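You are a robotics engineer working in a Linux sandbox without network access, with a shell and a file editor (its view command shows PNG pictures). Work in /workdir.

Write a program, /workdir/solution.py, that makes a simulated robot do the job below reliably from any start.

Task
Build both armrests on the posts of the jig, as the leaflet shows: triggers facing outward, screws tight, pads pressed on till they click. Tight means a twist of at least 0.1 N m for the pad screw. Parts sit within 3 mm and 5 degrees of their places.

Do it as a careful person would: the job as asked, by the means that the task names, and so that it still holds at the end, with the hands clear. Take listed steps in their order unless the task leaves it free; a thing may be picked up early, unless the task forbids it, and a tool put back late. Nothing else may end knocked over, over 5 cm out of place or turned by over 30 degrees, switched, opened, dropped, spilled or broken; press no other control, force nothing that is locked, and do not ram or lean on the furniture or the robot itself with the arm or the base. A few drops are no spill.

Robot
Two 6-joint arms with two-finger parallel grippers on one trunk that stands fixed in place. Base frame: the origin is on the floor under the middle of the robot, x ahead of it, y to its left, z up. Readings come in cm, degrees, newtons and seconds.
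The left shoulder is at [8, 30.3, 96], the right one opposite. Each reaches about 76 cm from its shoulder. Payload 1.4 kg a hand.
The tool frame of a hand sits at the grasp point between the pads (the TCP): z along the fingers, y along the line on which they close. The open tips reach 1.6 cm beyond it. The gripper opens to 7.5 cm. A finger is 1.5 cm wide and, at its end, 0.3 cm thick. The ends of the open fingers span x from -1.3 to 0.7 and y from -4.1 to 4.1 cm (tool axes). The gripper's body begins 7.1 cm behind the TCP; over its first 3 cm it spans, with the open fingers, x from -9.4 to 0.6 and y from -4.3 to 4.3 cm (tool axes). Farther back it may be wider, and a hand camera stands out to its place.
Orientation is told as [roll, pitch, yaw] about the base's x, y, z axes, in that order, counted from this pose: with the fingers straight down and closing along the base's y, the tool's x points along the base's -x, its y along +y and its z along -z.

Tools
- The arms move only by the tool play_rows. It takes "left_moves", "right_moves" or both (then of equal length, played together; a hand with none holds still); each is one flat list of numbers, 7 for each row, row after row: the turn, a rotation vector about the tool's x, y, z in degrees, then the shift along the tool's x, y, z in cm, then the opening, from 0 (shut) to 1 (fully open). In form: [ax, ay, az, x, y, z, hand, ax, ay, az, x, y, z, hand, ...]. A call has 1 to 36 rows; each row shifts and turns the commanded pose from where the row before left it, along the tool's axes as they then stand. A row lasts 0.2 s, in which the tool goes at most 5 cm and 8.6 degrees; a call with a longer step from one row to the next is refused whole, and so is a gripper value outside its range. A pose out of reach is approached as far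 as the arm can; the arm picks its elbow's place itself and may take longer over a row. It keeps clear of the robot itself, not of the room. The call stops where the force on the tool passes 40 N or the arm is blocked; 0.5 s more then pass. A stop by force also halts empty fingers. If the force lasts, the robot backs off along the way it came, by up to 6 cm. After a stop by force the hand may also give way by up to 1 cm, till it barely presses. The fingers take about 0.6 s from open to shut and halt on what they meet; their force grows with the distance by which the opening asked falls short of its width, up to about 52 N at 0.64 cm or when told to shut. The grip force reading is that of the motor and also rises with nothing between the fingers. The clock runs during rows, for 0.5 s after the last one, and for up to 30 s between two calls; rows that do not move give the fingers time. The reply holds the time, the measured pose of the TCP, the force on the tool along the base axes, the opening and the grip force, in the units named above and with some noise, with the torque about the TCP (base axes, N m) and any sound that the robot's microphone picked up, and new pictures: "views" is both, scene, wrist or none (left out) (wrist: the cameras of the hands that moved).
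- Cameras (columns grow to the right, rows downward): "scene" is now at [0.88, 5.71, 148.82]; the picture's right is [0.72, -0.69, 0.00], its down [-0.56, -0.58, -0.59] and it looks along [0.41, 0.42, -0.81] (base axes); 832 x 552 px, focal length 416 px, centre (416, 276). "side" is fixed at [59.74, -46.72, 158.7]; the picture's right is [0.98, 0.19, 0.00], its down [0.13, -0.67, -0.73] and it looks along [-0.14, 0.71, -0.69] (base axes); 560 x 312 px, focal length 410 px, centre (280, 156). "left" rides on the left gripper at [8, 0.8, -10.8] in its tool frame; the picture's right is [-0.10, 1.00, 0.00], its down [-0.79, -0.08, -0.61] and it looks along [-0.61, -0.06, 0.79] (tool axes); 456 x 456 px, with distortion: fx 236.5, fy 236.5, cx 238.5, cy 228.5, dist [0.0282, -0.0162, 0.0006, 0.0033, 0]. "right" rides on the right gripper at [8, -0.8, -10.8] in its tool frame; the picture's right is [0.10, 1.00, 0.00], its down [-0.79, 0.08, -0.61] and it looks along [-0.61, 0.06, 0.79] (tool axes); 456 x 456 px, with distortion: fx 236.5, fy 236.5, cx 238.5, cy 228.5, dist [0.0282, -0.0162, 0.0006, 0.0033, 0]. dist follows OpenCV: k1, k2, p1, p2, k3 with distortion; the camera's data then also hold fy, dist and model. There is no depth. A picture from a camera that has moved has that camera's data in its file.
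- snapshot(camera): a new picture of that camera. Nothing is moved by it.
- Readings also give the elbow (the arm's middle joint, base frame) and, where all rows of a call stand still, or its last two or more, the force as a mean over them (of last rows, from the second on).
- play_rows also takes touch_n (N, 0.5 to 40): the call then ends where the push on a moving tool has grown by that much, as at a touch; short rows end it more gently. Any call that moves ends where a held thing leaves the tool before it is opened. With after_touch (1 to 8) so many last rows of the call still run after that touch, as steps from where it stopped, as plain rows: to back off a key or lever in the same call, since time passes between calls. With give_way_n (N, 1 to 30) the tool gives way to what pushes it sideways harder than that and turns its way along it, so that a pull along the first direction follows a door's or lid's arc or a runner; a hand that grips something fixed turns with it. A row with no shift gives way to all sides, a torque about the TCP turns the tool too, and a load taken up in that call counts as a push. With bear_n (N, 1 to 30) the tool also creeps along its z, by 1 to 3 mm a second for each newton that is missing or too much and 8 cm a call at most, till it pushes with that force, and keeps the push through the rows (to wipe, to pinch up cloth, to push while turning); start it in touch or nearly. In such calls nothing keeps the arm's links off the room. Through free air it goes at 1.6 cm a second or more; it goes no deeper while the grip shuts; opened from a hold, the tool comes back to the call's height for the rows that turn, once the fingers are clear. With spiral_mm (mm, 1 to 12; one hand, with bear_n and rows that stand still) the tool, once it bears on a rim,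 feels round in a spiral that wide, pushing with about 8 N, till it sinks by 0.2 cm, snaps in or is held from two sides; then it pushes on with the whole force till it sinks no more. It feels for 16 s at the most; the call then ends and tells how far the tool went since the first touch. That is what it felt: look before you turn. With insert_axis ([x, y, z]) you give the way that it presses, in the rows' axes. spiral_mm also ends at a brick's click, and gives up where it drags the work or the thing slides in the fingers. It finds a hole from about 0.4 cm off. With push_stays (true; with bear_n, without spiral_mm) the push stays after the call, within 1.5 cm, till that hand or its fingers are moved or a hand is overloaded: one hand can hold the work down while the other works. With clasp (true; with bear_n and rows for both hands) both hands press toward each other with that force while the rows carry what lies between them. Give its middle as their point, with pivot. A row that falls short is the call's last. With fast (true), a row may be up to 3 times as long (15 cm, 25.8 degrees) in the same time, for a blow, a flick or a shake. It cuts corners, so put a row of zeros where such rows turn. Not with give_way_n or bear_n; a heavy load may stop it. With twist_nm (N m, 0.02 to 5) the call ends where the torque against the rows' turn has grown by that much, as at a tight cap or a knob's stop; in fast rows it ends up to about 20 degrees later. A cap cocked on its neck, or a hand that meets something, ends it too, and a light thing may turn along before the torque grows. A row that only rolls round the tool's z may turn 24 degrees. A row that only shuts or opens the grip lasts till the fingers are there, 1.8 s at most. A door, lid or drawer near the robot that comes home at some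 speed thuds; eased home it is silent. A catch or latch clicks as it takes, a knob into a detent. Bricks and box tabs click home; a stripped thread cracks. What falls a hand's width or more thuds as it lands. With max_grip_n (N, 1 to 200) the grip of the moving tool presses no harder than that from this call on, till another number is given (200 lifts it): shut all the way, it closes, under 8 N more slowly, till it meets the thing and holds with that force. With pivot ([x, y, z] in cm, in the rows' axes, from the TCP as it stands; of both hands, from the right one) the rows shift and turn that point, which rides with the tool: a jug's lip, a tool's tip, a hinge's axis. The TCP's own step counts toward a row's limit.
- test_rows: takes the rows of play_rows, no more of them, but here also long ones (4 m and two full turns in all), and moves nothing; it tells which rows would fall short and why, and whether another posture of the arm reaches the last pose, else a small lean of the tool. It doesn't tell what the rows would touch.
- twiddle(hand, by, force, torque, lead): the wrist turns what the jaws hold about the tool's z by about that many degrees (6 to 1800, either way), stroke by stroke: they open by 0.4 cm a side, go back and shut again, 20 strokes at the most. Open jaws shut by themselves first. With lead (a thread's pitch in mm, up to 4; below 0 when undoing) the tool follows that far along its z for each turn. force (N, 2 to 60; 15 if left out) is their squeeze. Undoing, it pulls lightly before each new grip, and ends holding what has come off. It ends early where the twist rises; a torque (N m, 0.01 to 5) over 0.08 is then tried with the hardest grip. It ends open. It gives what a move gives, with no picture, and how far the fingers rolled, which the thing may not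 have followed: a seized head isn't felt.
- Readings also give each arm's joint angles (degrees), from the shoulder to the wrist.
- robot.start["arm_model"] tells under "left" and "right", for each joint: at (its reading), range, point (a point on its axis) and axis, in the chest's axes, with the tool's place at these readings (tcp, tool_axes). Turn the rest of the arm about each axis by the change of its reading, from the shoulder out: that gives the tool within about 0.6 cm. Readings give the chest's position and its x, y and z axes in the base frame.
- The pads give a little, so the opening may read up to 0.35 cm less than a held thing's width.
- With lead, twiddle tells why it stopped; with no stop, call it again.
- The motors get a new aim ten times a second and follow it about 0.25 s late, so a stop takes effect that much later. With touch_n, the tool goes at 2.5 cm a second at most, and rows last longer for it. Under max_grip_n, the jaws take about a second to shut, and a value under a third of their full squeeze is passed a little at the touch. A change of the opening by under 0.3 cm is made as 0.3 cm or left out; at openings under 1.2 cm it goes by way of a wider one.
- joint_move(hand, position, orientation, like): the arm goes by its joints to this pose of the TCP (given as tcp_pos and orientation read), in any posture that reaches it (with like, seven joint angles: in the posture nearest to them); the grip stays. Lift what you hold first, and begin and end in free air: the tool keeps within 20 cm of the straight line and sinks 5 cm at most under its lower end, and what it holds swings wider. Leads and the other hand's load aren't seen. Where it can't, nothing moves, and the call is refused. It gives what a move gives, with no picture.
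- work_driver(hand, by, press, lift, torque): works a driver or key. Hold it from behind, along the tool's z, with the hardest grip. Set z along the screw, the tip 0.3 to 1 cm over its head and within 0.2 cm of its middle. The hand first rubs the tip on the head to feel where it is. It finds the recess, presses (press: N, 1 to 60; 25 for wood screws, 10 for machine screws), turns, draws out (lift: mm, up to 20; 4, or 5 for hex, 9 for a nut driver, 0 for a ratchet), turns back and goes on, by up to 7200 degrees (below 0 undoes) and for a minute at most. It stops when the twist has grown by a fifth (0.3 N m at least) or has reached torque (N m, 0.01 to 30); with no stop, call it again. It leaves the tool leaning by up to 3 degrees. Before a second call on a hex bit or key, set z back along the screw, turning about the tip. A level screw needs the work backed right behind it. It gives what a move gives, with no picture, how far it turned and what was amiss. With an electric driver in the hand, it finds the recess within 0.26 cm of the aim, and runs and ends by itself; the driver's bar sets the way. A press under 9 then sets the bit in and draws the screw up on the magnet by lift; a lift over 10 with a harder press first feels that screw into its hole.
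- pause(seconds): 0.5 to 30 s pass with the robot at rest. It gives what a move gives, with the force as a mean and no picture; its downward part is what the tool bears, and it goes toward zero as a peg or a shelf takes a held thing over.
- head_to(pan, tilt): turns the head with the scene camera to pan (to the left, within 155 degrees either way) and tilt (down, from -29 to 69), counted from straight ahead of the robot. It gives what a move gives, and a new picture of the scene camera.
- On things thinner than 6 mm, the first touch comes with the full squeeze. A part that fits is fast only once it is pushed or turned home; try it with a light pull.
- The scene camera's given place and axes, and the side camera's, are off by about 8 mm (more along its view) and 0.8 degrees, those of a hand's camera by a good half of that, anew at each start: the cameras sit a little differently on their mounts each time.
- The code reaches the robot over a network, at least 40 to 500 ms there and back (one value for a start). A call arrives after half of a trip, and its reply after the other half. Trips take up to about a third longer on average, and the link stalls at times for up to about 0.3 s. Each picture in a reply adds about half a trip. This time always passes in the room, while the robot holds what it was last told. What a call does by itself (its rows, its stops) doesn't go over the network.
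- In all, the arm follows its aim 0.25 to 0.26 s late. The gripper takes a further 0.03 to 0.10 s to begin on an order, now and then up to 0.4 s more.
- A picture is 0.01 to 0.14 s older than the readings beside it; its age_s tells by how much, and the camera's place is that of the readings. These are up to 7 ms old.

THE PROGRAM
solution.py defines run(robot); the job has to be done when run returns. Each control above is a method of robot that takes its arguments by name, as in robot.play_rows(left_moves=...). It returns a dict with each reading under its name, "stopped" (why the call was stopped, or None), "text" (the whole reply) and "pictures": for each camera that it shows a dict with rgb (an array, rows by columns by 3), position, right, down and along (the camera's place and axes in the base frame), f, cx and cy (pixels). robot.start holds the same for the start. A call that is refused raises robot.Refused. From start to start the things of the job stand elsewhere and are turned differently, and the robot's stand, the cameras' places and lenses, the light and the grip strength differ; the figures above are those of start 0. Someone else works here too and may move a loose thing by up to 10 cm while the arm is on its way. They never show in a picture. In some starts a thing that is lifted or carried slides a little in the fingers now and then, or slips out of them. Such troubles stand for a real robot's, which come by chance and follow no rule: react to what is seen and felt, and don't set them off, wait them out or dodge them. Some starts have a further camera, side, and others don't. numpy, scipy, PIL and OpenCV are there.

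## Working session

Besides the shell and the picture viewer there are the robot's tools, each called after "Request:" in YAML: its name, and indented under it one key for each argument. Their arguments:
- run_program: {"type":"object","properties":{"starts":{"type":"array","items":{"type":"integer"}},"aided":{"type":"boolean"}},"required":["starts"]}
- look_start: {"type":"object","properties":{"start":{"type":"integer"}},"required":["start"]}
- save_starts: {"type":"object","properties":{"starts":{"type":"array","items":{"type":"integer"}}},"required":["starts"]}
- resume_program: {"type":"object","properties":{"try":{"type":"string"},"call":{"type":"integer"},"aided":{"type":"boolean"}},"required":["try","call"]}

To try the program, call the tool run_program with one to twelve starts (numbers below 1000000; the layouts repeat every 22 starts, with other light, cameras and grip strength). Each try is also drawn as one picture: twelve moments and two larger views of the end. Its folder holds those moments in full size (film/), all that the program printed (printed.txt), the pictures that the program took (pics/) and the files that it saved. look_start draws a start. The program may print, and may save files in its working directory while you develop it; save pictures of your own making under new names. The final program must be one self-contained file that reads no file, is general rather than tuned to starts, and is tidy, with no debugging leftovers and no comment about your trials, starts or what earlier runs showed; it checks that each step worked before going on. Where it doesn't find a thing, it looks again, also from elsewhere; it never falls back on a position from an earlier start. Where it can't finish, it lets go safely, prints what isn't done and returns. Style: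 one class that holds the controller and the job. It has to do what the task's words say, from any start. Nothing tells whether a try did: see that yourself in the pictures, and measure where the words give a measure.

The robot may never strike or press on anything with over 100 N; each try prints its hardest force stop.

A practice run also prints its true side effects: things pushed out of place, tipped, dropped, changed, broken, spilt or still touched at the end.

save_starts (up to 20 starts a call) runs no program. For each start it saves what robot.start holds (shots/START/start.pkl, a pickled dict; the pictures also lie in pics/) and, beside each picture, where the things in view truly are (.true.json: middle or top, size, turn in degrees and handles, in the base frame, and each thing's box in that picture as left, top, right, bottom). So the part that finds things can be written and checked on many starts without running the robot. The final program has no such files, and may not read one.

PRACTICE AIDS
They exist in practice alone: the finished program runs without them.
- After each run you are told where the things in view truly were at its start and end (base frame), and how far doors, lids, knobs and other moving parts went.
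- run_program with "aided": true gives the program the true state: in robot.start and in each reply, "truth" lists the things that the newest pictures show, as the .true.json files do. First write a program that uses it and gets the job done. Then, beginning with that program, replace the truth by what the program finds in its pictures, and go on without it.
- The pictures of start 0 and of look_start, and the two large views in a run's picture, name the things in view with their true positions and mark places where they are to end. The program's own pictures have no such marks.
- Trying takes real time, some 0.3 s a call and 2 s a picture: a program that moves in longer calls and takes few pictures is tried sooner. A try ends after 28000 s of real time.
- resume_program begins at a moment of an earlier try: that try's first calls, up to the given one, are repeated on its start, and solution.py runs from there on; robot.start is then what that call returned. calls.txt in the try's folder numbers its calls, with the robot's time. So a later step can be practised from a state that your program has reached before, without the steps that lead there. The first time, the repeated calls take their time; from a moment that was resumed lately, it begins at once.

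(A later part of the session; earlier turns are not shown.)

View /workdir/v/s202d.png

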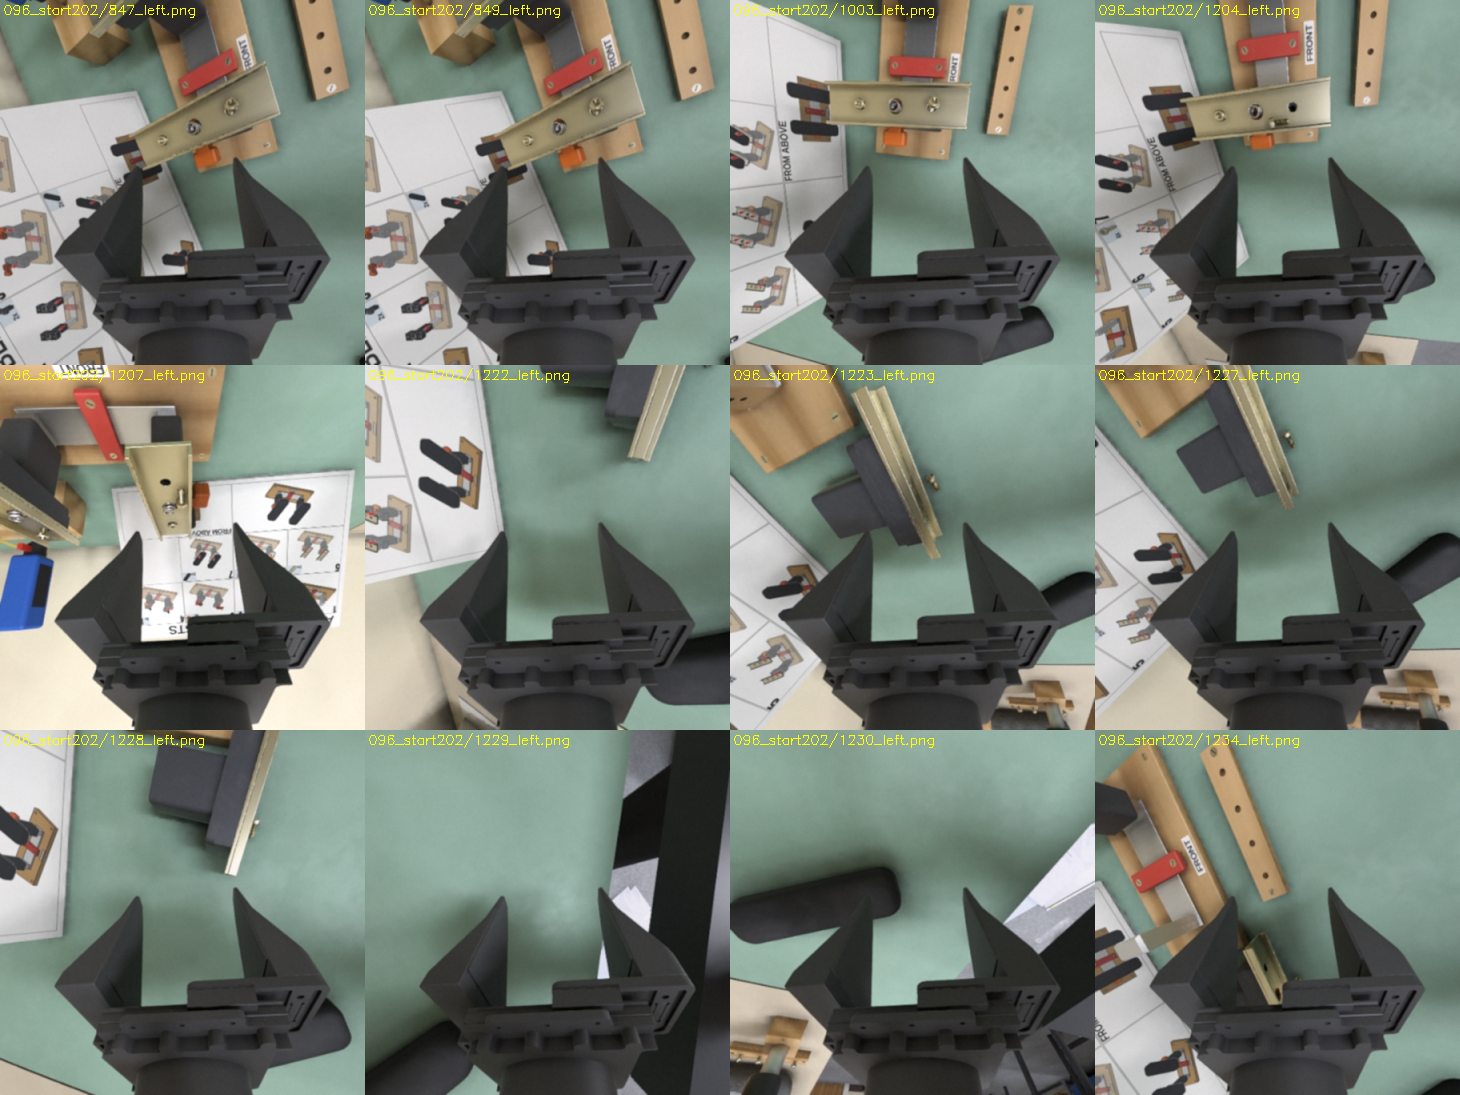

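View /workdir/v/s202e.png

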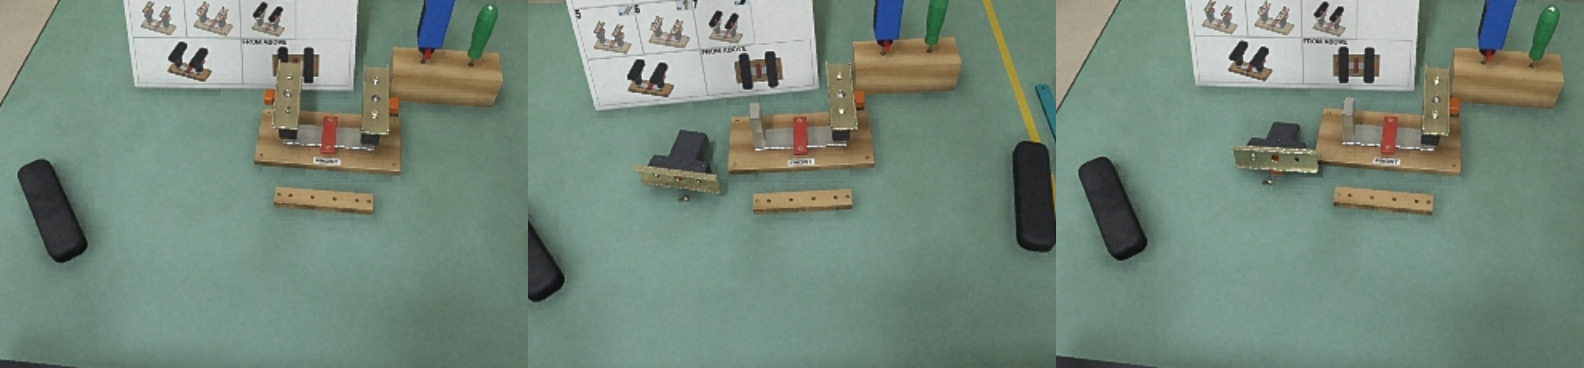

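```bash
cd /workdir && sed -n '/^def picture_pose/,/^def distort/p;/^def plate_floor/,/^def patches/p' final.py; sed -n '/^def facts/,/^def twisted_grasps/p' final.py; grep -n "'screw': \[\|'plate': \[" -A2 final.py | cut -c1-220; sed -n '/^def twisted_grasps/,/^def shoved/p' final.py
```

```text
def picture_pose(picture):
    u, _, vt = np.linalg.svd(np.array([picture['right'], picture['down'], picture['along']], float).T)
    pose = shift(*picture['position'])
    pose[:3, :3] = u @ vt
    return pose


def against_mat(rgb):
    """Logarithms of red by green, blue by green and green, counted from the colour of the mat."""
    red, green, blue = np.moveaxis(np.log(rgb + 8), 2, 0)
    colour = np.dstack([red - green, blue - green, green])
    some = colour[::4, ::4].reshape(-1, 3)
    some = some[(abs(some - [-0.15, -0.15, 5]) < [0.27, 0.22, 0.9]).all(1)]
    if len(some) < 50:
        return colour - np.float32([-0.17, -0.15, 5])
    some = some[some[:, 0] < np.percentile(some[:, 0], 4) + 0.11]
    return colour - np.median(some[abs(some[:, 0] - np.percentile(some[:, 0], 35)) < 0.03], axis=0)


def make_view(picture, camera, robot_parts):
    rgb = cv2.GaussianBlur(picture['rgb'].astype(np.float32), (0, 0), 0.6)
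    grey = rgb.mean(2, keepdims=True)
    tint = (rgb[..., 0] - rgb[..., 1]) / (rgb[..., 0] + rgb[..., 1] + 25)
    return Record(rgb=rgb, image=2.5 * (rgb - grey) + 0.58 * grey, tint=tint, colour=against_mat(rgb),
                  camera=camera, robot_parts=robot_parts,
                  focal=np.array([picture['f'], picture.get('fy', picture['f'])]),
                  centre=np.array([picture['cx'], picture['cy']]), dist=np.array(picture.get('dist', np.zeros(5))))


def distort(view, xy):
def plate_floor(view, plate, others):
    """A grid of places (x + iy) on the floor of a plate, how bright they are, and which of them the view shows."""
    x, y = np.meshgrid(np.arange(-2.2, 2.25, 0.1), np.arange(-6.8, 6.85, 0.1))
    floor = np.c_[x.ravel(), y.ravel(), np.full(x.size, 0.2)]
    shown = in_view(view, apply(plate.pose, floor), others, 0.3).reshape(x.shape)
    return x + 1j * y, brightness(view, plate.pose, floor).reshape(x.shape), shown & (abs(x) < 1.65)


def clutter(view, plate, others):
    """How strongly something stands out against the floor of a loose plate, and where along the plate that is."""
    spots, grey, plain = plate_floor(view, plate, others)
    plain &= (abs(spots) > 0.97) & (abs(spots - 3.6j) > 0.66) & (abs(spots + 3.6j) > 0.66)
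    odd = plain * np.minimum(abs(grey - median_filter(grey, (55, 1), mode='mirror')), 0.5)
    odd = cv2.GaussianBlur(odd, (0, 0), 3.5, borderType=cv2.BORDER_CONSTANT)
    return odd.max(), spots.flat[odd.argmax()].imag


def stray_screw(view, plate, hole):
    """How strongly a screw shows that has toppled out of a hole of a mounted plate, its pose, and whether the hole is empty."""
    spots, grey, plain = plate_floor(view, plate, [])
    eye = apply(inv(plate.pose), world(view.camera)[:3, 3])
    # Where the rays pass the heights of a lying screw's head, of a standing one's, and of the flanges.
    lying, standing, rim = (spots + (complex(*eye[:2]) - spots) * height / eye[2] for height in (0.65, 0.88, 1.1))
    beside = abs(spots - 1j * hole)
    empty = np.percentile(grey[beside < 0.3], 70) < np.median(grey[abs(beside - 0.95) < 0.25]) - 0.85
    plain &= (abs(spots.real) < 1.55) & (abs(rim.real) < 1.55) & (abs(spots.imag) < 6.6) & (abs(spots) > 1.15)
    for place in (3.6j, -3.6j):
        plain &= (abs(spots - place) > 0.9) & (abs(standing - place) > 1)
    detail = grey - cv2.GaussianBlur(grey, (0, 0), 1.5)
    detail = plain * np.minimum(abs(detail - np.median(detail, axis=0)), 0.2)
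    head = np.float32(np.hypot(*np.ogrid[-5:6, -5:6]) < 5)
    strength = cv2.filter2D(detail, -1, head) / (cv2.filter2D(np.float32(plain), -1, head) + 15) * (empty | (abs(lying - 1j * hole) < 1.6))
    place = lying.flat[strength.argmax()]
    middle, back = (np.average(lying, weights=detail * (abs(lying - place) < 1.8) + 1e-9), 0.4) if empty else (1j * hole, 1.1)
    pose = plate.pose @ flat(middle.real, middle.imag, np.angle(place - middle, deg=True), 0.32) @ shift(x=back) @ SCREW_LYING
    return strength.max(), pose, empty


def patches(view, mask, least, height):
def facts(count, middle, marks, entry, mouth=None, stand=0, aim=0.05, turn=1.2, rubs=(), play=0.3,
          weight=0, squeeze=30, distance=19, steep=0.3):
    """What is known of a kind of part.

    marks: the points that must come to their places, the leading one first
    entry, mouth, stand: heights over its seat at which it can first touch, meets its hole, and comes to rest
    aim, turn: how truly it has to be held there (cm, degrees)
    rubs: the radii within which it is rubbed about if it misses its hole
    play: how far beside its place it may be seen once it is let go
    weight, squeeze: in newtons
    distance: from how far a hand's camera sees it best
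    steep: the sine of the angle from above at which its seat should be watched"""
    mouth = mouth or entry
    return Record(**locals())


PARTS = {
    'column': facts(2, [0, 0, 5], [[0, 0, 0], [0, 0, 3]], 6.0, aim=0.07, weight=0.8, squeeze=200, distance=25),
    'trigger': facts(2, [0, 0, 0.7], [[-1.35, 0, 0], [-2.4, 0, 0], [0.5, 0, 0]], 1.62, aim=0.045, turn=0.8),
    'spring': facts(2, [0, 0, 0.9], [[0, 0, 0], [0, 0, 0.5]], 1.03, turn=5, rubs=(0.25, 0.35), squeeze=20),
    'plate': facts(2, [0, 0, 0.3], [[0, 0, 0.2], [0, 3.6, 0.2], [0, -3.6, 0.2]], 0.77, turn=0.5, weight=0.6, squeeze=40, distance=22),
    'screw': facts(4, [0, 0, -0.4], [[0, 0, -1.4], [0, 0, -0.8]], 1.4, 1.17, 0.68, turn=5, rubs=(0.33, 0.4, 0.5), play=0.5, distance=18, steep=0.65),
    'pad': facts(2, [0, 0, 1.3], [[0, 0, 0], [0, 7, 0], [0, -7, 0]], 1.1, aim=0.04, turn=0.3, play=0.55, weight=1.0, squeeze=40, distance=28),
    'driver': facts(1, [0, 0, 15], [[0, 0, 0], [0, 0, 4]], 6.5, 6.1, aim=0.1, turn=3, weight=4.0, squeeze=200, distance=26),
    'bit': facts(0, [0, 0, 15], [[0, 0, 0], [0, 0, 4]], 0.93, stand=0.62, aim=0.06, turn=5, steep=0.5),
    'holder': facts(0, [0, 0, 7], [[0, 0, 7]], 0),
}

# Height of each part's seat over the foot of the column (of a column: over the table), and the turns in which it fits there.
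SEATS = {'column': (3.5, [0]), 'trigger': (6.85, [0]), 'spring': (7.35, range(0, 360, 30)), 'plate': (8.4, [0, 180]),
         'screw': (8.6, range(0, 360, 10)), 'bit': (8.79, range(0, 360, 10)), 'pad': (0, [0, 180])}


def holes(post):
    """The places of the far and the near screw along the top of a post's column."""
    return -3.6 * post.side, 3.6 * post.side


def grasp(pose, width, cost=0.0, release=0.0, twists=(), approach=None):
    """A tool pose in the frame of a part.

    width: what the fingers meet
    release: how far over its seat they let go of the part
    twists: turns about the upright, in degrees, with which the fingers may also close; the part then turns into line
    approach: the tool's pose at the pick, if the part is to be let go in another"""
    approach, opening, squeeze = pose if approach is None else approach, width + 0.9, None
    return Record(**locals())


def screw_grasp(heading, tilt):
    """The fingers take a screw near the top of its head, so that they stay clear of the plate when it stands in its hole."""
    head = apply(SCREW_LYING, [0, 0, 0.34])[0]
    return inv(SCREW_LYING) @ pinch(head + 0.1 * np.cos(np.radians(heading)) * np.sin(np.radians(tilt)), 0, 0.06, heading, tilt)


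TILTS, STEEP_TILTS, ACROSS, ALL_ROUND = np.arange(-32, 51, 4.0), np.arange(-30, 66, 5.0), (90, -90), range(-180, 180, 15)

# Grasps with which a part can be put into its seat.
GRASPS = {
    'column': [grasp(pinch(0, y, 6.3, h, t), 3.8, 0.2 * (y * h > 0)) for y in (-2, 2) for h in ACROSS for t in TILTS],
    'trigger': [grasp(pinch(0, 0, 0.6, h, t), 4.9, release=1.15) for h in ACROSS for t in TILTS],
    'spring': [grasp(pinch(0, 0, 1.1, h, t), 1.2, release=0.4) for h in ALL_ROUND[::2] for t in TILTS[::2]],
    'plate': [grasp(pinch(0, y, 0.2, h, t), 4.0, 0.3 * abs(y)) for y in (-2, 0, 2) for h in ACROSS for t in TILTS],
    'screw': [grasp(screw_grasp(h, t), 0.95, release=0.78) for h in (0, 180) for t in np.arange(-48, 43, 3.0)],
    'pad': [grasp(pinch(0, y, 0.8, h, t), 5.4, 0.3 * abs(y)) for y in (-3, 0, 3) for h in ACROSS for t in TILTS],
    'driver': [grasp(pinch(0, 0, 11.7, 0, t), 4.2) for t in np.arange(56, 89, 2.0)],
}

# Grasps that only bring a part from an awkward place or pose to a better one on the table.
ROUGH_GRASPS = {
    'column': [grasp(pinch(0, y, 6.3, h, t), 3.8, 0.1 * abs(y), twists=(0, -15, 15, -30, 30, -40, 40))
               for y in (-3.3, -2, 2, 3.3) for h in ACROSS for t in STEEP_TILTS],
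    'trigger': [grasp(pinch(x, 0, 0.3, h, t), width, twists=(0, -15, 15, -30, 30))
                for x, h, width in ((-1.35, 0, 2.4), (-1.35, 180, 2.4), (0, 90, 4.9), (0, -90, 4.9)) for t in STEEP_TILTS],
    'spring': [grasp(pinch(0, 0, 0.7, 0, t), 1.2, twists=ALL_ROUND) for t in STEEP_TILTS],
    'plate': [grasp(pinch(0, y, 0.15, h, t), 4.0, 0.08 * abs(y), twists=(0, -15, 15, -25, 25, -35, 35))
              for y in (-6, -3, 0, 3, 6) for h in ACROSS for t in STEEP_TILTS],
    'screw': [grasp(inv(RESTS['screw'][0][0]) @ pinch(0.25, 0, 0.06, 0, t), 0.95, twists=ALL_ROUND) for t in STEEP_TILTS]
             + [grasp(inv(RESTS['screw'][0][0]) @ pinch(0, 0, 0.6, 0, t - 62), 0.5, twists=ALL_ROUND,
                      approach=inv(RESTS['screw'][1][0]) @ pinch(0, 0, 0.95, 0, t)) for t in (38, 46, 54)],
    'pad': [grasp(pinch(0, y, 0.5, h, t), 5.4, 0.08 * abs(y), twists=(0, -12, 12, -22, 22))
            for y in (-7, -5, -2.5, 0, 2.5, 5, 7) for h in ACROSS for t in STEEP_TILTS],
}


def side_grasps(heights, depth, width, tilts):
    """Grasps that reach so deep beyond a part's upright axis."""
    return [grasp(shift(z=z) @ rot(Z, h) @ rot(Y, -t) @ FINGERS_DOWN @ shift(-0.1, 0, depth - 1.5), width)
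            for z in heights for h in (0, 180) for t in tilts]


# Grasps for turning a fallen part back onto its feet.
TURNING_GRASPS = {
    'column': side_grasps([2], 0.4, 4.78, range(-260, -39, 5)) + side_grasps([3], 0.4, 4.78, range(-56, -43, 3)) + ROUGH_GRASPS['column'],
    'spring': side_grasps([0.9, 1.2], 0.05, 1.2, range(-180, 180, 4)),
}


def twisted_grasps(thing):
236:    'plate': [(-2, 2, -7, 7, 0, 0.2), (-2, -1.75, -7, 7, 0, 1.1), (1.75, 2, -7, 7, 0, 1.1)],
237:    'screw': [(-0.5, 0.5, -0.5, 0.5, 0, 0.4), (-0.27, 0.27, -0.27, 0.27, -1.4, 0)],
238-    'pad': [(-2.8, 2.8, -10, 10, 0, 2.8)],
239-    'driver': [(-2.1, 2.1, -2.1, 2.1, 11.4, 22), (-3, 1.4, -1.4, 1.4, 8.6, 11.4), (-0.3, 0.3, -0.3, 0.3, 0, 8.6)],
--
287:    'plate': [(np.eye(4), 180)],
288:    'screw': [(shift(x=0.4) @ SCREW_LYING, 360), (shift(z=0.44) @ rot(Y, 180), 1)],
289-    'pad': [(np.eye(4), 180)],
290-}
--
377:    'plate': [grasp(pinch(0, y, 0.2, h, t), 4.0, 0.3 * abs(y)) for y in (-2, 0, 2) for h in ACROSS for t in TILTS],
378:    'screw': [grasp(screw_grasp(h, t), 0.95, release=0.78) for h in (0, 180) for t in np.arange(-48, 43, 3.0)],
379-    'pad': [grasp(pinch(0, y, 0.8, h, t), 5.4, 0.3 * abs(y)) for y in (-3, 0, 3) for h in ACROSS for t in TILTS],
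380-    'driver': [grasp(pinch(0, 0, 11.7, 0, t), 4.2) for t in np.arange(56, 89, 2.0)],
--
390:    'plate': [grasp(pinch(0, y, 0.15, h, t), 4.0, 0.08 * abs(y), twists=(0, -15, 15, -25, 25, -35, 35))
391-              for y in (-6, -3, 0, 3, 6) for h in ACROSS for t in STEEP_TILTS],
392:    'screw': [grasp(inv(RESTS['screw'][0][0]) @ pinch(0.25, 0, 0.06, 0, t), 0.95, twists=ALL_ROUND) for t in STEEP_TILTS]
393-             + [grasp(inv(RESTS['screw'][0][0]) @ pinch(0, 0, 0.6, 0, t - 62), 0.5, twists=ALL_ROUND,
394-                      approach=inv(RESTS['screw'][1][0]) @ pinch(0, 0, 0.95, 0, t)) for t in (38, 46, 54)],
--
543:    'plate': [piece(prism(-1.98, 1.98, -7, 7, 0, 0.2)), piece(prism(-1.98, -1.78, -7, 7, 0, 1.08)), piece(prism(1.78, 1.98, -7, 7, 0, 1.08)),
544-              piece(disc(0, 0, 0.2, 0.72)), piece(disc(0, 3.6, 0.2, 0.41)), piece(disc(0, -3.6, 0.2, 0.41))],
545:    'screw': [piece(rod(0, 0, 0, 0.32, 0.47), disc(0, 0, 0.44, 0.2), outline='rim'),
546-              piece(rod(0, 0, -1.25, 0, 0.245), disc(0, 0, -1.4, 0.13), outline='rim')],
547-    'pad': [piece(PAD_TOP[PAD_TOP[:, 2] > 1], prism(-2.77, 2.77, -10.01, 10.01, 0, 0, 1.79))],
def twisted_grasps(thing):
    """The rough grasps of a thing as it lies, each with all its twists."""
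    for rough in ROUGH_GRASPS[thing.kind]:
        tool = thing.pose @ rough.approach
        tips = apply(tool, FINGERTIPS)
        if abs(tool[2, 1]) < 0.1 and tool[2, 2] < -0.3:
            for twist in rough.twists:
                angle, option = np.radians(abs(twist)), Record(**vars(rough))
                option.approach = inv(thing.pose) @ shift(*tips) @ rot(Z, twist) @ shift(*-tips) @ tool
                if thing.kind in SHINY:
                    span, cost = rough.width + 0.9 * (thing.kind == 'screw') * np.sin(angle), 0.3 * np.sin(angle)
                else:
                    span, cost = min(rough.width / np.cos(angle) + 1.6 * np.tan(angle), FULL_OPENING - 0.9), 1.4 * angle
                if thing.kind == 'screw' and thing.pose[2, 2] > 0 and np.sin(angle) > 0.75:
                    # Pinched from end to end, a screw would shoot away: the fingers take the rim of its head.
                    option.pose = option.approach = inv(thing.pose) @ shift(z=0.44) @ thing.pose @ option.approach
                    option.squeeze, cost = 10, 0.7 + astray(thing)
                option.opening, option.cost = round(span + 0.9, 1), rough.cost + cost
                yield option


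def shoved(kind, starts, ways):
```

```bash
cd /workdir && grep -v "self.note" src/e_plan.py | sed -n 1,112p; for r in runs/08[6-9]_* runs/09[0-2]_*; do [ -f $r/notes.txt ] && grep -H "run False\|RETRIEVE\|does not come\|does not find" $r/notes.txt; done | cut -c1-170; cat runs/08[6-9]_*/notes.txt runs/09[0-2]_*/notes.txt | grep -c "run True"
```

```text
    # ------------------------------------------------------------ choosing grasps

    def grasp_costs(self, arm, thing, tools, openings, rise):
        """The cost of each tool pose at a thing, to be reached from rise above; infinite where it is impossible."""
        low, high = inverse(arm, tools), inverse(arm, shift(z=rise) @ tools)
        room = np.minimum(joint_room(low), joint_room(high))
        costs = np.full(room.shape, np.inf)
        gaps = partial(self.clearance, arm, ignore=[thing], table=False, load=False, partner=False, sweep=rise)
        for opening in np.unique(openings):
            chosen = np.argwhere((room > 0) & (np.asarray(openings) == opening))
            for k in range(0, len(chosen), 150):
                at = tuple(chosen[k:k + 150].T)
                gap = gaps(low[at], opening)
                bare, tight = gap.copy(), abs(gap + 0.18) <= 0.3
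                if tight.any():
                    bare[tight] = gaps(low[at][tight], opening, spare=0.6)
                tips = apply(tools[at], FINGER[:, :3])[..., 2].min(-1) - TABLE
                tilt = np.degrees(np.arccos(-tools[at][:, 2, 2]))
                stretch = np.interp(np.minimum(low[at], high[at])[:, 2], [24, 38, 62], [5, 1, 0])
                cost = (0.08 * np.maximum(12 - room[at], 0) + 1.5 * np.maximum(0.9 - gap, 0) + 8 * np.maximum(0.12 - gap, 0)
                        + stretch + 0.02 * np.maximum(tilt - 25, 0) + 0.003 * abs(low[at][:, 5]))
                costs[at] = np.where((bare > 0.12) & (tips > 0.03), cost, np.inf)
        return costs

    def pick_costs(self, thing, grasps):
        """The cost of taking a thing from where it lies, for each arm (rows) and grasp (columns)."""
        tools = thing.pose @ np.array([grasp.approach for grasp in grasps])
        level = np.where(abs(tools[:, 2, 1]) < 0.2, [grasp.cost for grasp in grasps], np.inf)
        return np.array([level + self.grasp_costs(arm, thing, tools, [grasp.opening for grasp in grasps], 3.5) for arm in self.arms.values()])

    def put_costs(self, arm, thing, poses, grasps, rise, release=False):
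        """The cost of holding a thing at each pose (rows) with each grasp (columns)."""
        tools = shift(z=[release * grasp.release for grasp in grasps]) @ (np.array(poses)[:, None] @ [grasp.pose for grasp in grasps])
        return self.grasp_costs(arm, thing, tools, [grasp.width + 0.9 for grasp in grasps], rise)

    def best_pose(self, arm, poses, rise):
        """The index of the pose to which the arm best brings what it holds."""
        costs = self.put_costs(arm, arm.held, poses, [grasp(inv(arm.grip), arm.width)], rise)[:, 0]
        if not np.isfinite(costs.min()):
            raise Trouble('the %s cannot be brought to a place' % arm.held.kind)
        return costs.argmin()

    def staging_poses(self, thing, rest=None):
        """Poses on free parts of the table where a thing can be put down to be gripped anew."""
        rest = RESTS[thing.kind][0][0] if rest is None else rest
        yaws = np.arange(0, 360, 15 if thing.kind == 'screw' else 30)
        spheres, boxes = box_beads(BOXES[thing.kind]), self.obstacles([thing])
        spots = []
        for x, y in itertools.product(np.arange(-32, -4, 4), np.arange(-28, 29, 4)):
            spot = apply(self.jig.pose, [x, y, 0])
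            poses = flat(spot[0], spot[1], yaws) @ rest
            gaps = box_gap(place_beads(poses, spheres), *boxes)
            if spot[0] > 26 and (x < -16 or abs(y) > 20) and gaps.max() > 2.5:
                spots.append((min(gaps.mean(), 6), spot, poses[gaps > 2.5]))
        chosen = []
        for _, spot, poses in sorted(spots, key=first, reverse=True):
            if all(norm(spot - taken) > 7 for taken, _ in chosen):
                chosen.append((spot, poses))
        if not chosen:
            raise Trouble('there is no room to put a %s down' % thing.kind)
        return np.concatenate([poses for _, poses in chosen])

    def choose_move(self, thing, seats, direct=True):
        """The first carry of the cheapest way to one of the seats, or for a fallen part onto its feet.

        Returns the arm, the grasp, and the seat or a pose on the table; None if no grasp serves."""
        grasps, arms, rest = GRASPS[thing.kind], list(self.arms.values()), None
        targets, rise = [seat.host.pose @ seat.offset for seat in seats], PARTS[thing.kind].entry + 1.5
        if has_fallen(thing):
            grasps = [grasp for grasp in TURNING_GRASPS[thing.kind] if abs(thing.pose[2] @ grasp.pose[:, 1]) < 0.2]
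            targets, rise = [pose for rest in righted(thing) for pose in self.staging_poses(thing, rest)], 3.5
            rest, seats, direct = shift(*-top_of(thing)[:2], -TABLE) @ thing.pose, [], True
        pairs = list(itertools.product(arms, grasps))

        def table(poses, *rise):
            return np.hstack([self.put_costs(arm, thing, poses, grasps, *rise) for arm in arms])

        picks, puts = self.pick_costs(thing, grasps).ravel(), 2 * table(targets, rise, True)
        whim = min(0.6 * self.setbacks, 2)
        picks += self.random.uniform(0, whim, len(picks)) + self.random.uniform(0, whim ** 2, len(arms)).repeat(len(grasps))
        options = picks + puts + (0 if direct else np.inf)
        if not options.min() < puts.min() + 3:
            stages = self.staging_poses(thing, rest)
            staged = table(stages, 3.5)
            again = staged + [grasp.cost for _, grasp in pairs]
            onward = (again + puts.min(0)).min(1)
            onward = np.minimum(onward, 3 + (again + (staged + onward[:, None]).min(0)).min(1))
            if picks.min() > 1.2 and not has_fallen(thing):
                rough = list(twisted_grasps(thing))
                costs = self.pick_costs(thing, rough)
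                best = [np.unravel_index(k, costs.shape) for k in np.argsort(costs.ravel())[:12]]
                pairs += [(arms[a], rough[g]) for a, g in best]
                picks = np.r_[picks, [costs[at] + 0.5 for at in best]]
                staged = np.hstack([staged] + [self.put_costs(arms[a], thing, stages, [rough[g]], 3.5) for a, g in best])
                options = np.pad(options, ((0, 0), (0, len(best))), constant_values=np.inf)
            options = np.vstack([options, picks + staged + onward[:, None] + 3])
            targets += list(stages)
        if not np.isfinite(options.min()):
            return None
        row, column = np.unravel_index(options.argmin(), options.shape)
        return Record(arm=pairs[column][0], grasp=pairs[column][1], target=targets[row],
                      seat=seats[row] if row < len(seats) else None, cost=options.min())

    def ease_of_pick(self, thing):
        """The cost of the best grasp that gets a part off the table."""
        return self.pick_costs(thing, TURNING_GRASPS[thing.kind] if has_fallen(thing) else list(twisted_grasps(thing))).min()

    def choose_stroke(self, thing, means, reach, margin):
        """How to rake a part that no grasp gets at into the open: the arm, the first pose, the way, and where the part should end.

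        means finds the first pose of a stroke, and the room that it leaves."""
runs/090_start108/notes.txt:500 RETRIEVE right 8.35 False [29 54 50 54 77 -29]
137
```

```bash
cd /workdir && cat > t111.py <<'E'
from devb import *
def pic(run,name):
    d=json.load(open('runs/%s/pics/%s.json'%(run,name)));d['rgb']=cv2.imread('runs/%s/pics/%s.png'%(run,name))[...,::-1].copy();return d
def plate_view(run,name,x,y):
    p=pic(run,name);hand=body('block',picture_pose(p),sigma=[1,1,1,3,3,3]);v=make_view(p,body('block',np.eye(4),hand),[]);v.hand=hand
    plate=body('plate',flat(x,y,90,85.9));col=body('column',flat(x,y,90,77.5));best=None
    search([(v,plate)],[plate,col],[hand],2,40)
    r=fit([(v,plate)],[plate,col],(6,4,3,2,2),5)
    return v,plate,r[0]
if __name__=='__main__':
  ims=[]
  for name in ('552_left','699_left','710_left','716_left','728_left','750_left','847_left','1003_left'):
    v,plate,r=plate_view('096_start202',name,60.6,9.0)
    c=apply(plate.pose,[0,3.6,0.2]);scr=body('screw',shift(*c+[0,0,0.68]));eye=world(v.camera)[:3,3]
    half=2.2*236/norm(eye-c);box=around(v,c+[0,0,.5],half)
    a=overlay(v,[plate,scr],box=box,sc=180/half,gam=.8)[:358,:358];cv2.putText(a,name,(3,14),0,.5,(0,255,255),1);ims.append(a)
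    print(name,r,eye-c,round(stray_screw(v,plate,3.6)[0],3))
  cv2.imwrite('v/s202f.png',np.vstack([np.hstack(ims[:4]),np.hstack(ims[4:])]))
E
python3 t111.py
```

```text
552_left [323.     0.69] [ 0.54  4.65 18.83] 0.069
699_left [200.    0.9] [-13.55   9.54  13.79] 0.009
710_left [200.     0.87] [-13.54   9.54  13.82] 0.035
716_left [200.     0.84] [-13.45   9.52  14.12] 0.067
728_left [214.     0.92] [-14.42   8.7   14.52] 0.013
750_left [261.     0.93] [-9.77 10.04 13.99] 0.047
847_left [294.    0.9] [-2.98  2.44 17.2 ] 0.008
1003_left [286.     0.94] [-1.31  3.76 19.48] 0.015
```

View /workdir/v/s202f.png

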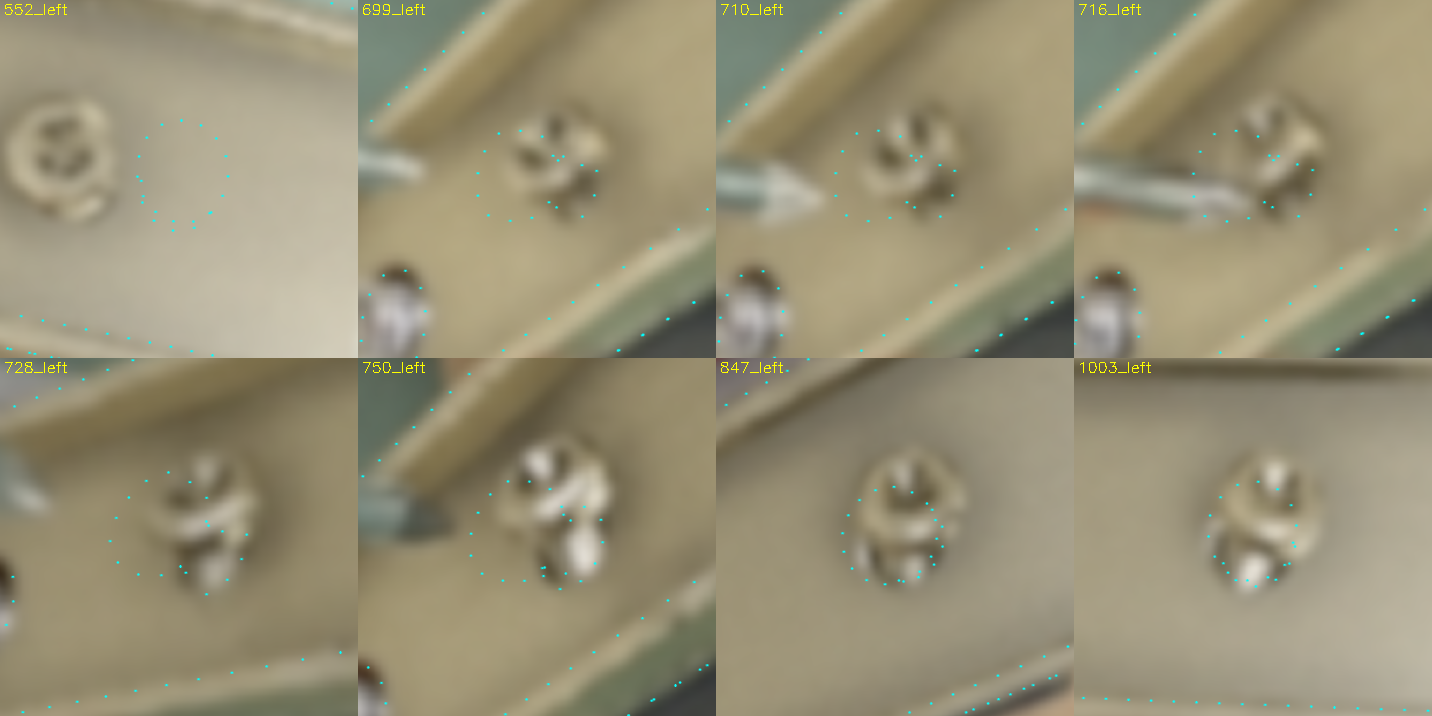

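```bash
cd /workdir && cat > t112.py <<'E'
import glob,re,numpy as np,collections
rows=[]
for r in sorted(glob.glob('runs/08[3-9]_*')+glob.glob('runs/09[0-2]_*')):
    try: L=open(r+'/notes.txt').read().split('\n')
    except: continue
    seen={}
    for l in L:
        if '  truth' in l:
            cols=[tuple(map(float,m)) for m in re.findall(r'col\(([-\d.]+) ([-\d.]+) ([-\d.]+)',l)]
            for m in re.findall(r'scr\(([-\d.]+) ([-\d.]+) ([-\d.]+) y\S+ t(\S+?)\)',l):
                x,y,z=map(float,m[:3])
                if z>85.9 and cols:
                    c=min(cols,key=lambda c:abs(c[1]-y));seen[(round(x/2),round(y/4))]=(r[5:],l.split()[0],round(abs(x-c[0])-3.6,2),round(y-c[1],2),z,m[3])
    rows+=seen.values()
print(len(rows),collections.Counter(r[5] for r in rows),collections.Counter(r[4] for r in rows))
for r in rows:
    if r[4]>86.35 or r[5] not in('None','0') and float(r[5])>5 or np.hypot(r[2],r[3])>0.15: print(r)
E
python3 t112.py; python3 - <<'E'
from t102 import *
for n,(c,k,d,A) in enumerate(stream('095_start129')):
    T=[t for t in d.get('truth',[]) if t['name']=='pad screw' and t['centre'][2]>80]
    if T: print(n,T[0]);break
E
```

```text
156 Counter({'0': 141, '2': 8, '1': 4, '3': 2, '6': 1}) Counter({86.3: 142, 86.8: 4, 87.5: 3, 87.7: 2, 87.6: 2, 87.3: 1, 87.1: 1, 87.4: 1})
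('090_start103', '693', 0.1, -0.2, 87.5, '1')
('090_start106', '663', -1.0, 2.6, 86.3, '0')
('090_start106', '663', -1.0, 2.6, 86.3, '0')
('090_start106', '663', -1.1, -2.5, 86.3, '0')
('090_start106', '660', -1.2, -2.4, 87.3, '3')
('090_start106', '663', -1.1, -2.5, 86.3, '0')
('090_start110', '608', -1.0, 2.6, 86.3, '0')
('090_start110', '608', -1.1, -2.5, 86.3, '0')
('090_start110', '608', -1.0, 2.6, 86.3, '0')
('090_start110', '608', -1.1, -2.5, 86.3, '0')
('091_start115', '462', 0.0, -0.1, 87.7, '1')
('091_start115', '505', -0.1, 0.0, 87.6, '3')
('091_start116', '459', -0.3, 0.0, 86.8, '2')
('091_start116', '607', -0.2, 0.4, 87.1, '2')
('091_start118', '609', 0.0, 0.0, 87.5, '6')
('091_start125', '651', -0.3, 0.0, 86.8, '2')
('092_start128', '645', -1.0, 2.6, 86.3, '0')
('092_start128', '645', -1.0, 2.5, 86.3, '0')
('092_start128', '610', -1.2, -2.4, 87.4, '2')
('092_start128', '645', -1.1, -2.6, 86.3, '0')
('092_start128', '645', -1.1, -2.5, 86.3, '0')
('092_start129', '640', 0.0, 0.1, 87.7, '1')
('092_start132', '630', -1.0, 2.5, 86.3, '0')
('092_start132', '630', -1.1, 2.5, 86.3, '0')
('092_start132', '630', -1.0, -2.5, 86.3, '0')
('092_start132', '624', -1.3, -2.7, 86.8, '2')
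('092_start132', '630', -1.0, -2.5, 86.3, '0')
('092_start133', '531', 0.0, -0.1, 86.8, '2')
('092_start134', '468', 0.0, 0.1, 87.5, '1')
('092_start135', '422', -0.1, 0.1, 87.6, '2')
0 {'name': 'pad screw', 'centre': [52.0, 4.0, 86.3], 'size': [1.1, 1.1, 1.8], 'yaw': -94.0, 'tilt': 0, 'foot_top_z': [85.4, 87.2]}
```

```bash
cd /workdir && sed -n '/^def has_fallen/,/^def facts/p;/^def body/,/^def world/p' final.py | head -32; grep -n "^SEARCH\|^FINGERTIPS\|^AXIAL\|^FINGER_ENDS" final.py; python3 - <<'E'
from ed import *
sub('f_job.py','''        strength, pose, _ = sorted(findings, key=first)[len(findings) // 2]
        if strength > 0.033:
            stray = body('screw', pose)
''','''        strength, pose, _ = sorted(findings, key=first)[len(findings) // 2]
        toppled, gone = strength > 0.033, np.mean([empty for _, _, empty in findings]) > 0.5
        if toppled or screw is self.leaning and not gone:
            stray = body('screw', pose if toppled else place @ shift(z=seat.part.stand))
''')
sub('f_job.py','''        elif np.mean([empty for _, _, empty in findings]) > 0.5:
''','''        elif gone:
''')
sub('f_job.py','''A screw that stands in its hole counts as mounted, and one that has toppled is taken back to the table."""''','''A screw that stands in its hole counts as mounted; one that leans or has toppled goes back to the table."""''')
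sub('f_job.py','''            self.hoist(arm, self.tip(arm), seat.part.entry + 0.5 - miss[2])
        raise Trouble('the bit does not find the screw')
''','''            self.hoist(arm, self.tip(arm), seat.part.entry + 0.5 - miss[2])
        self.balk(seat, 'the bit does not find the screw')

    def balk(self, seat, reason):
        """Leave off driving a screw. If the bit has never got hold of it, it does not stand straight and is to be put in anew."""
        self.leaning = None if seat.name in seat.post.driven else seat.post.parts[seat.name]
        raise Trouble(reason)
''')
sub('f_job.py','''            if self.heard('click') or norm(self.miss(arm, seat)[:2]) > 0.8 or len(heights) > 8 and heights[-9] - heights[-1] < 0.04:
''','''            strayed = norm(self.miss(arm, seat)[:2]) > 0.8 or heights[-1] < -1.8
            if self.heard('click') or strayed or len(heights) > 8 and heights[-9] - heights[-1] < 0.04:
''')
sub('f_job.py','''        seated = norm(miss[:2]) < 0.45
        if seated:
''','''        seated = norm(miss[:2]) < 0.45 and miss[2] > -0.8
        if seated:
''')
sub('f_job.py','''            if self.miss(arm, seat)[2] > miss[2] + 1.2:
                return twisted''','''            if self.miss(arm, seat)[2] > miss[2] + 1.2:
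                if not seated and len(heights) < 3:
                    self.balk(seat, 'the bit slides off the screw')
                return twisted''')
sub('c_motion.py','self.driver, self.unsure, self.counted, self.setbacks = None, None, False, 0','self.driver, self.unsure, self.leaning, self.counted, self.setbacks = None, None, None, False, 0')
sub('e_plan.py','''        level = np.where(abs(tools[:, 2, 1]) < 0.2, [grasp.cost for grasp in grasps], np.inf)
        return np.array([level + self.grasp_costs(arm, thing, tools, [grasp.opening for grasp in grasps], 3.5) for arm in self.arms.values()])
''','''        openings, fitting = np.array([grasp.opening for grasp in grasps]), abs(tools[:, 2, 1]) < 0.2
        if astray(thing):
            # Both fingers have to go inside the plate, or they would take its flange as well.
            plate = min((other for other in self.things if other.kind == 'plate'), key=lambda other: norm(top_of(other) - top_of(thing)))
            inside = inv(plate.pose) @ tools
            fitting &= abs(apply(inside, FINGERTIPS)[:, 0]) + abs(inside[:, 0, 1]) * openings / 2 < 1.8
        own = np.where(fitting, [grasp.cost for grasp in grasps], np.inf)
        return np.array([own + self.grasp_costs(arm, thing, tools, openings, 3.5) for arm in self.arms.values()])
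''')
s=open('devb.py').read()
s=s.replace("vars(s).setdefault('unsure',None)","vars(s).setdefault('unsure',None);vars(s).setdefault('leaning',None)")
open('devb.py','w').write(s)
E
cat hk.py | head -20
```

```text
def has_fallen(thing):
    return thing.kind in FALLEN and thing.pose[2, 2] < 0.7


def astray(thing):
    """Whether a thing is a screw that lies loose in a mounted plate."""
    return thing.kind == 'screw' and thing.loose and thing.pose[2, 3] > TABLE + 5


def righted(thing):
    """The poses over a spot in which to let go of a fallen part, so that it is a step nearer to standing."""
    if thing.kind == 'spring':
        return [shift(z=0.15) @ rot(Y, lean) for lean in (-14, 14)]
    return [FALLEN['column'][0][0] if thing.pose[2, 2] < -0.5 else np.eye(4)]


def facts(count, middle, marks, entry, mouth=None, stand=0, aim=0.05, turn=1.2, rubs=(), play=0.3,
def body(kind, pose, parent=None, sigma=None):
    """Something with a pose, given in its parent's frame; sigma says how far a fit may shift and turn it."""
    return Record(kind=kind, pose=pose, usual=pose, parent=parent, sigma=sigma, step=np.zeros(6), loose=False, sure=False, tries=0, votes=0)


def world(item):
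106:AXIAL_GRIP_DOUBT = [0.12, 0.06, 0.07, 2, 2.5, 2]
249:FINGERTIPS, FINGER_ENDS = [0.1, 0, 1.1], [0.1, 0, 1.5]
251:SEARCH = [(0, 0)] * 4 + [(r * np.cos(a), r * np.sin(a)) for r, a in zip(0.04 * np.sqrt(np.arange(3, 13)), 2.4 * np.arange(10))]
from devb import *
def load(f):
    D=Dev.__new__(Dev);vars(D).update(pickle.load(open(f,'rb')));D.note=lambda *a,**k:None;vars(D).setdefault('vain_looks',[]);vars(D).setdefault('unsure',None);[vars(t).setdefault('votes',0) for t in D.things];return D
if __name__=='__main__':
  for f in ['runs/070_start88/state_pads.pkl']+sorted(glob.glob('runs/069_start66/state_*.pkl'))[-4:-2]:
    D=load(f);print(f)
    for t in D.things:
        if t.kind in('pad','driver','holder','jig') : print(' ',t.kind,t.pose[:3,3],round(float(yaw_of(t.pose))),from_shoulder(apply(t.pose,box_beads(BOXES[t.kind])[:,:3])).min().round(1))
    print(D.lacking('screw'),[p.tight for p in D.posts])
```

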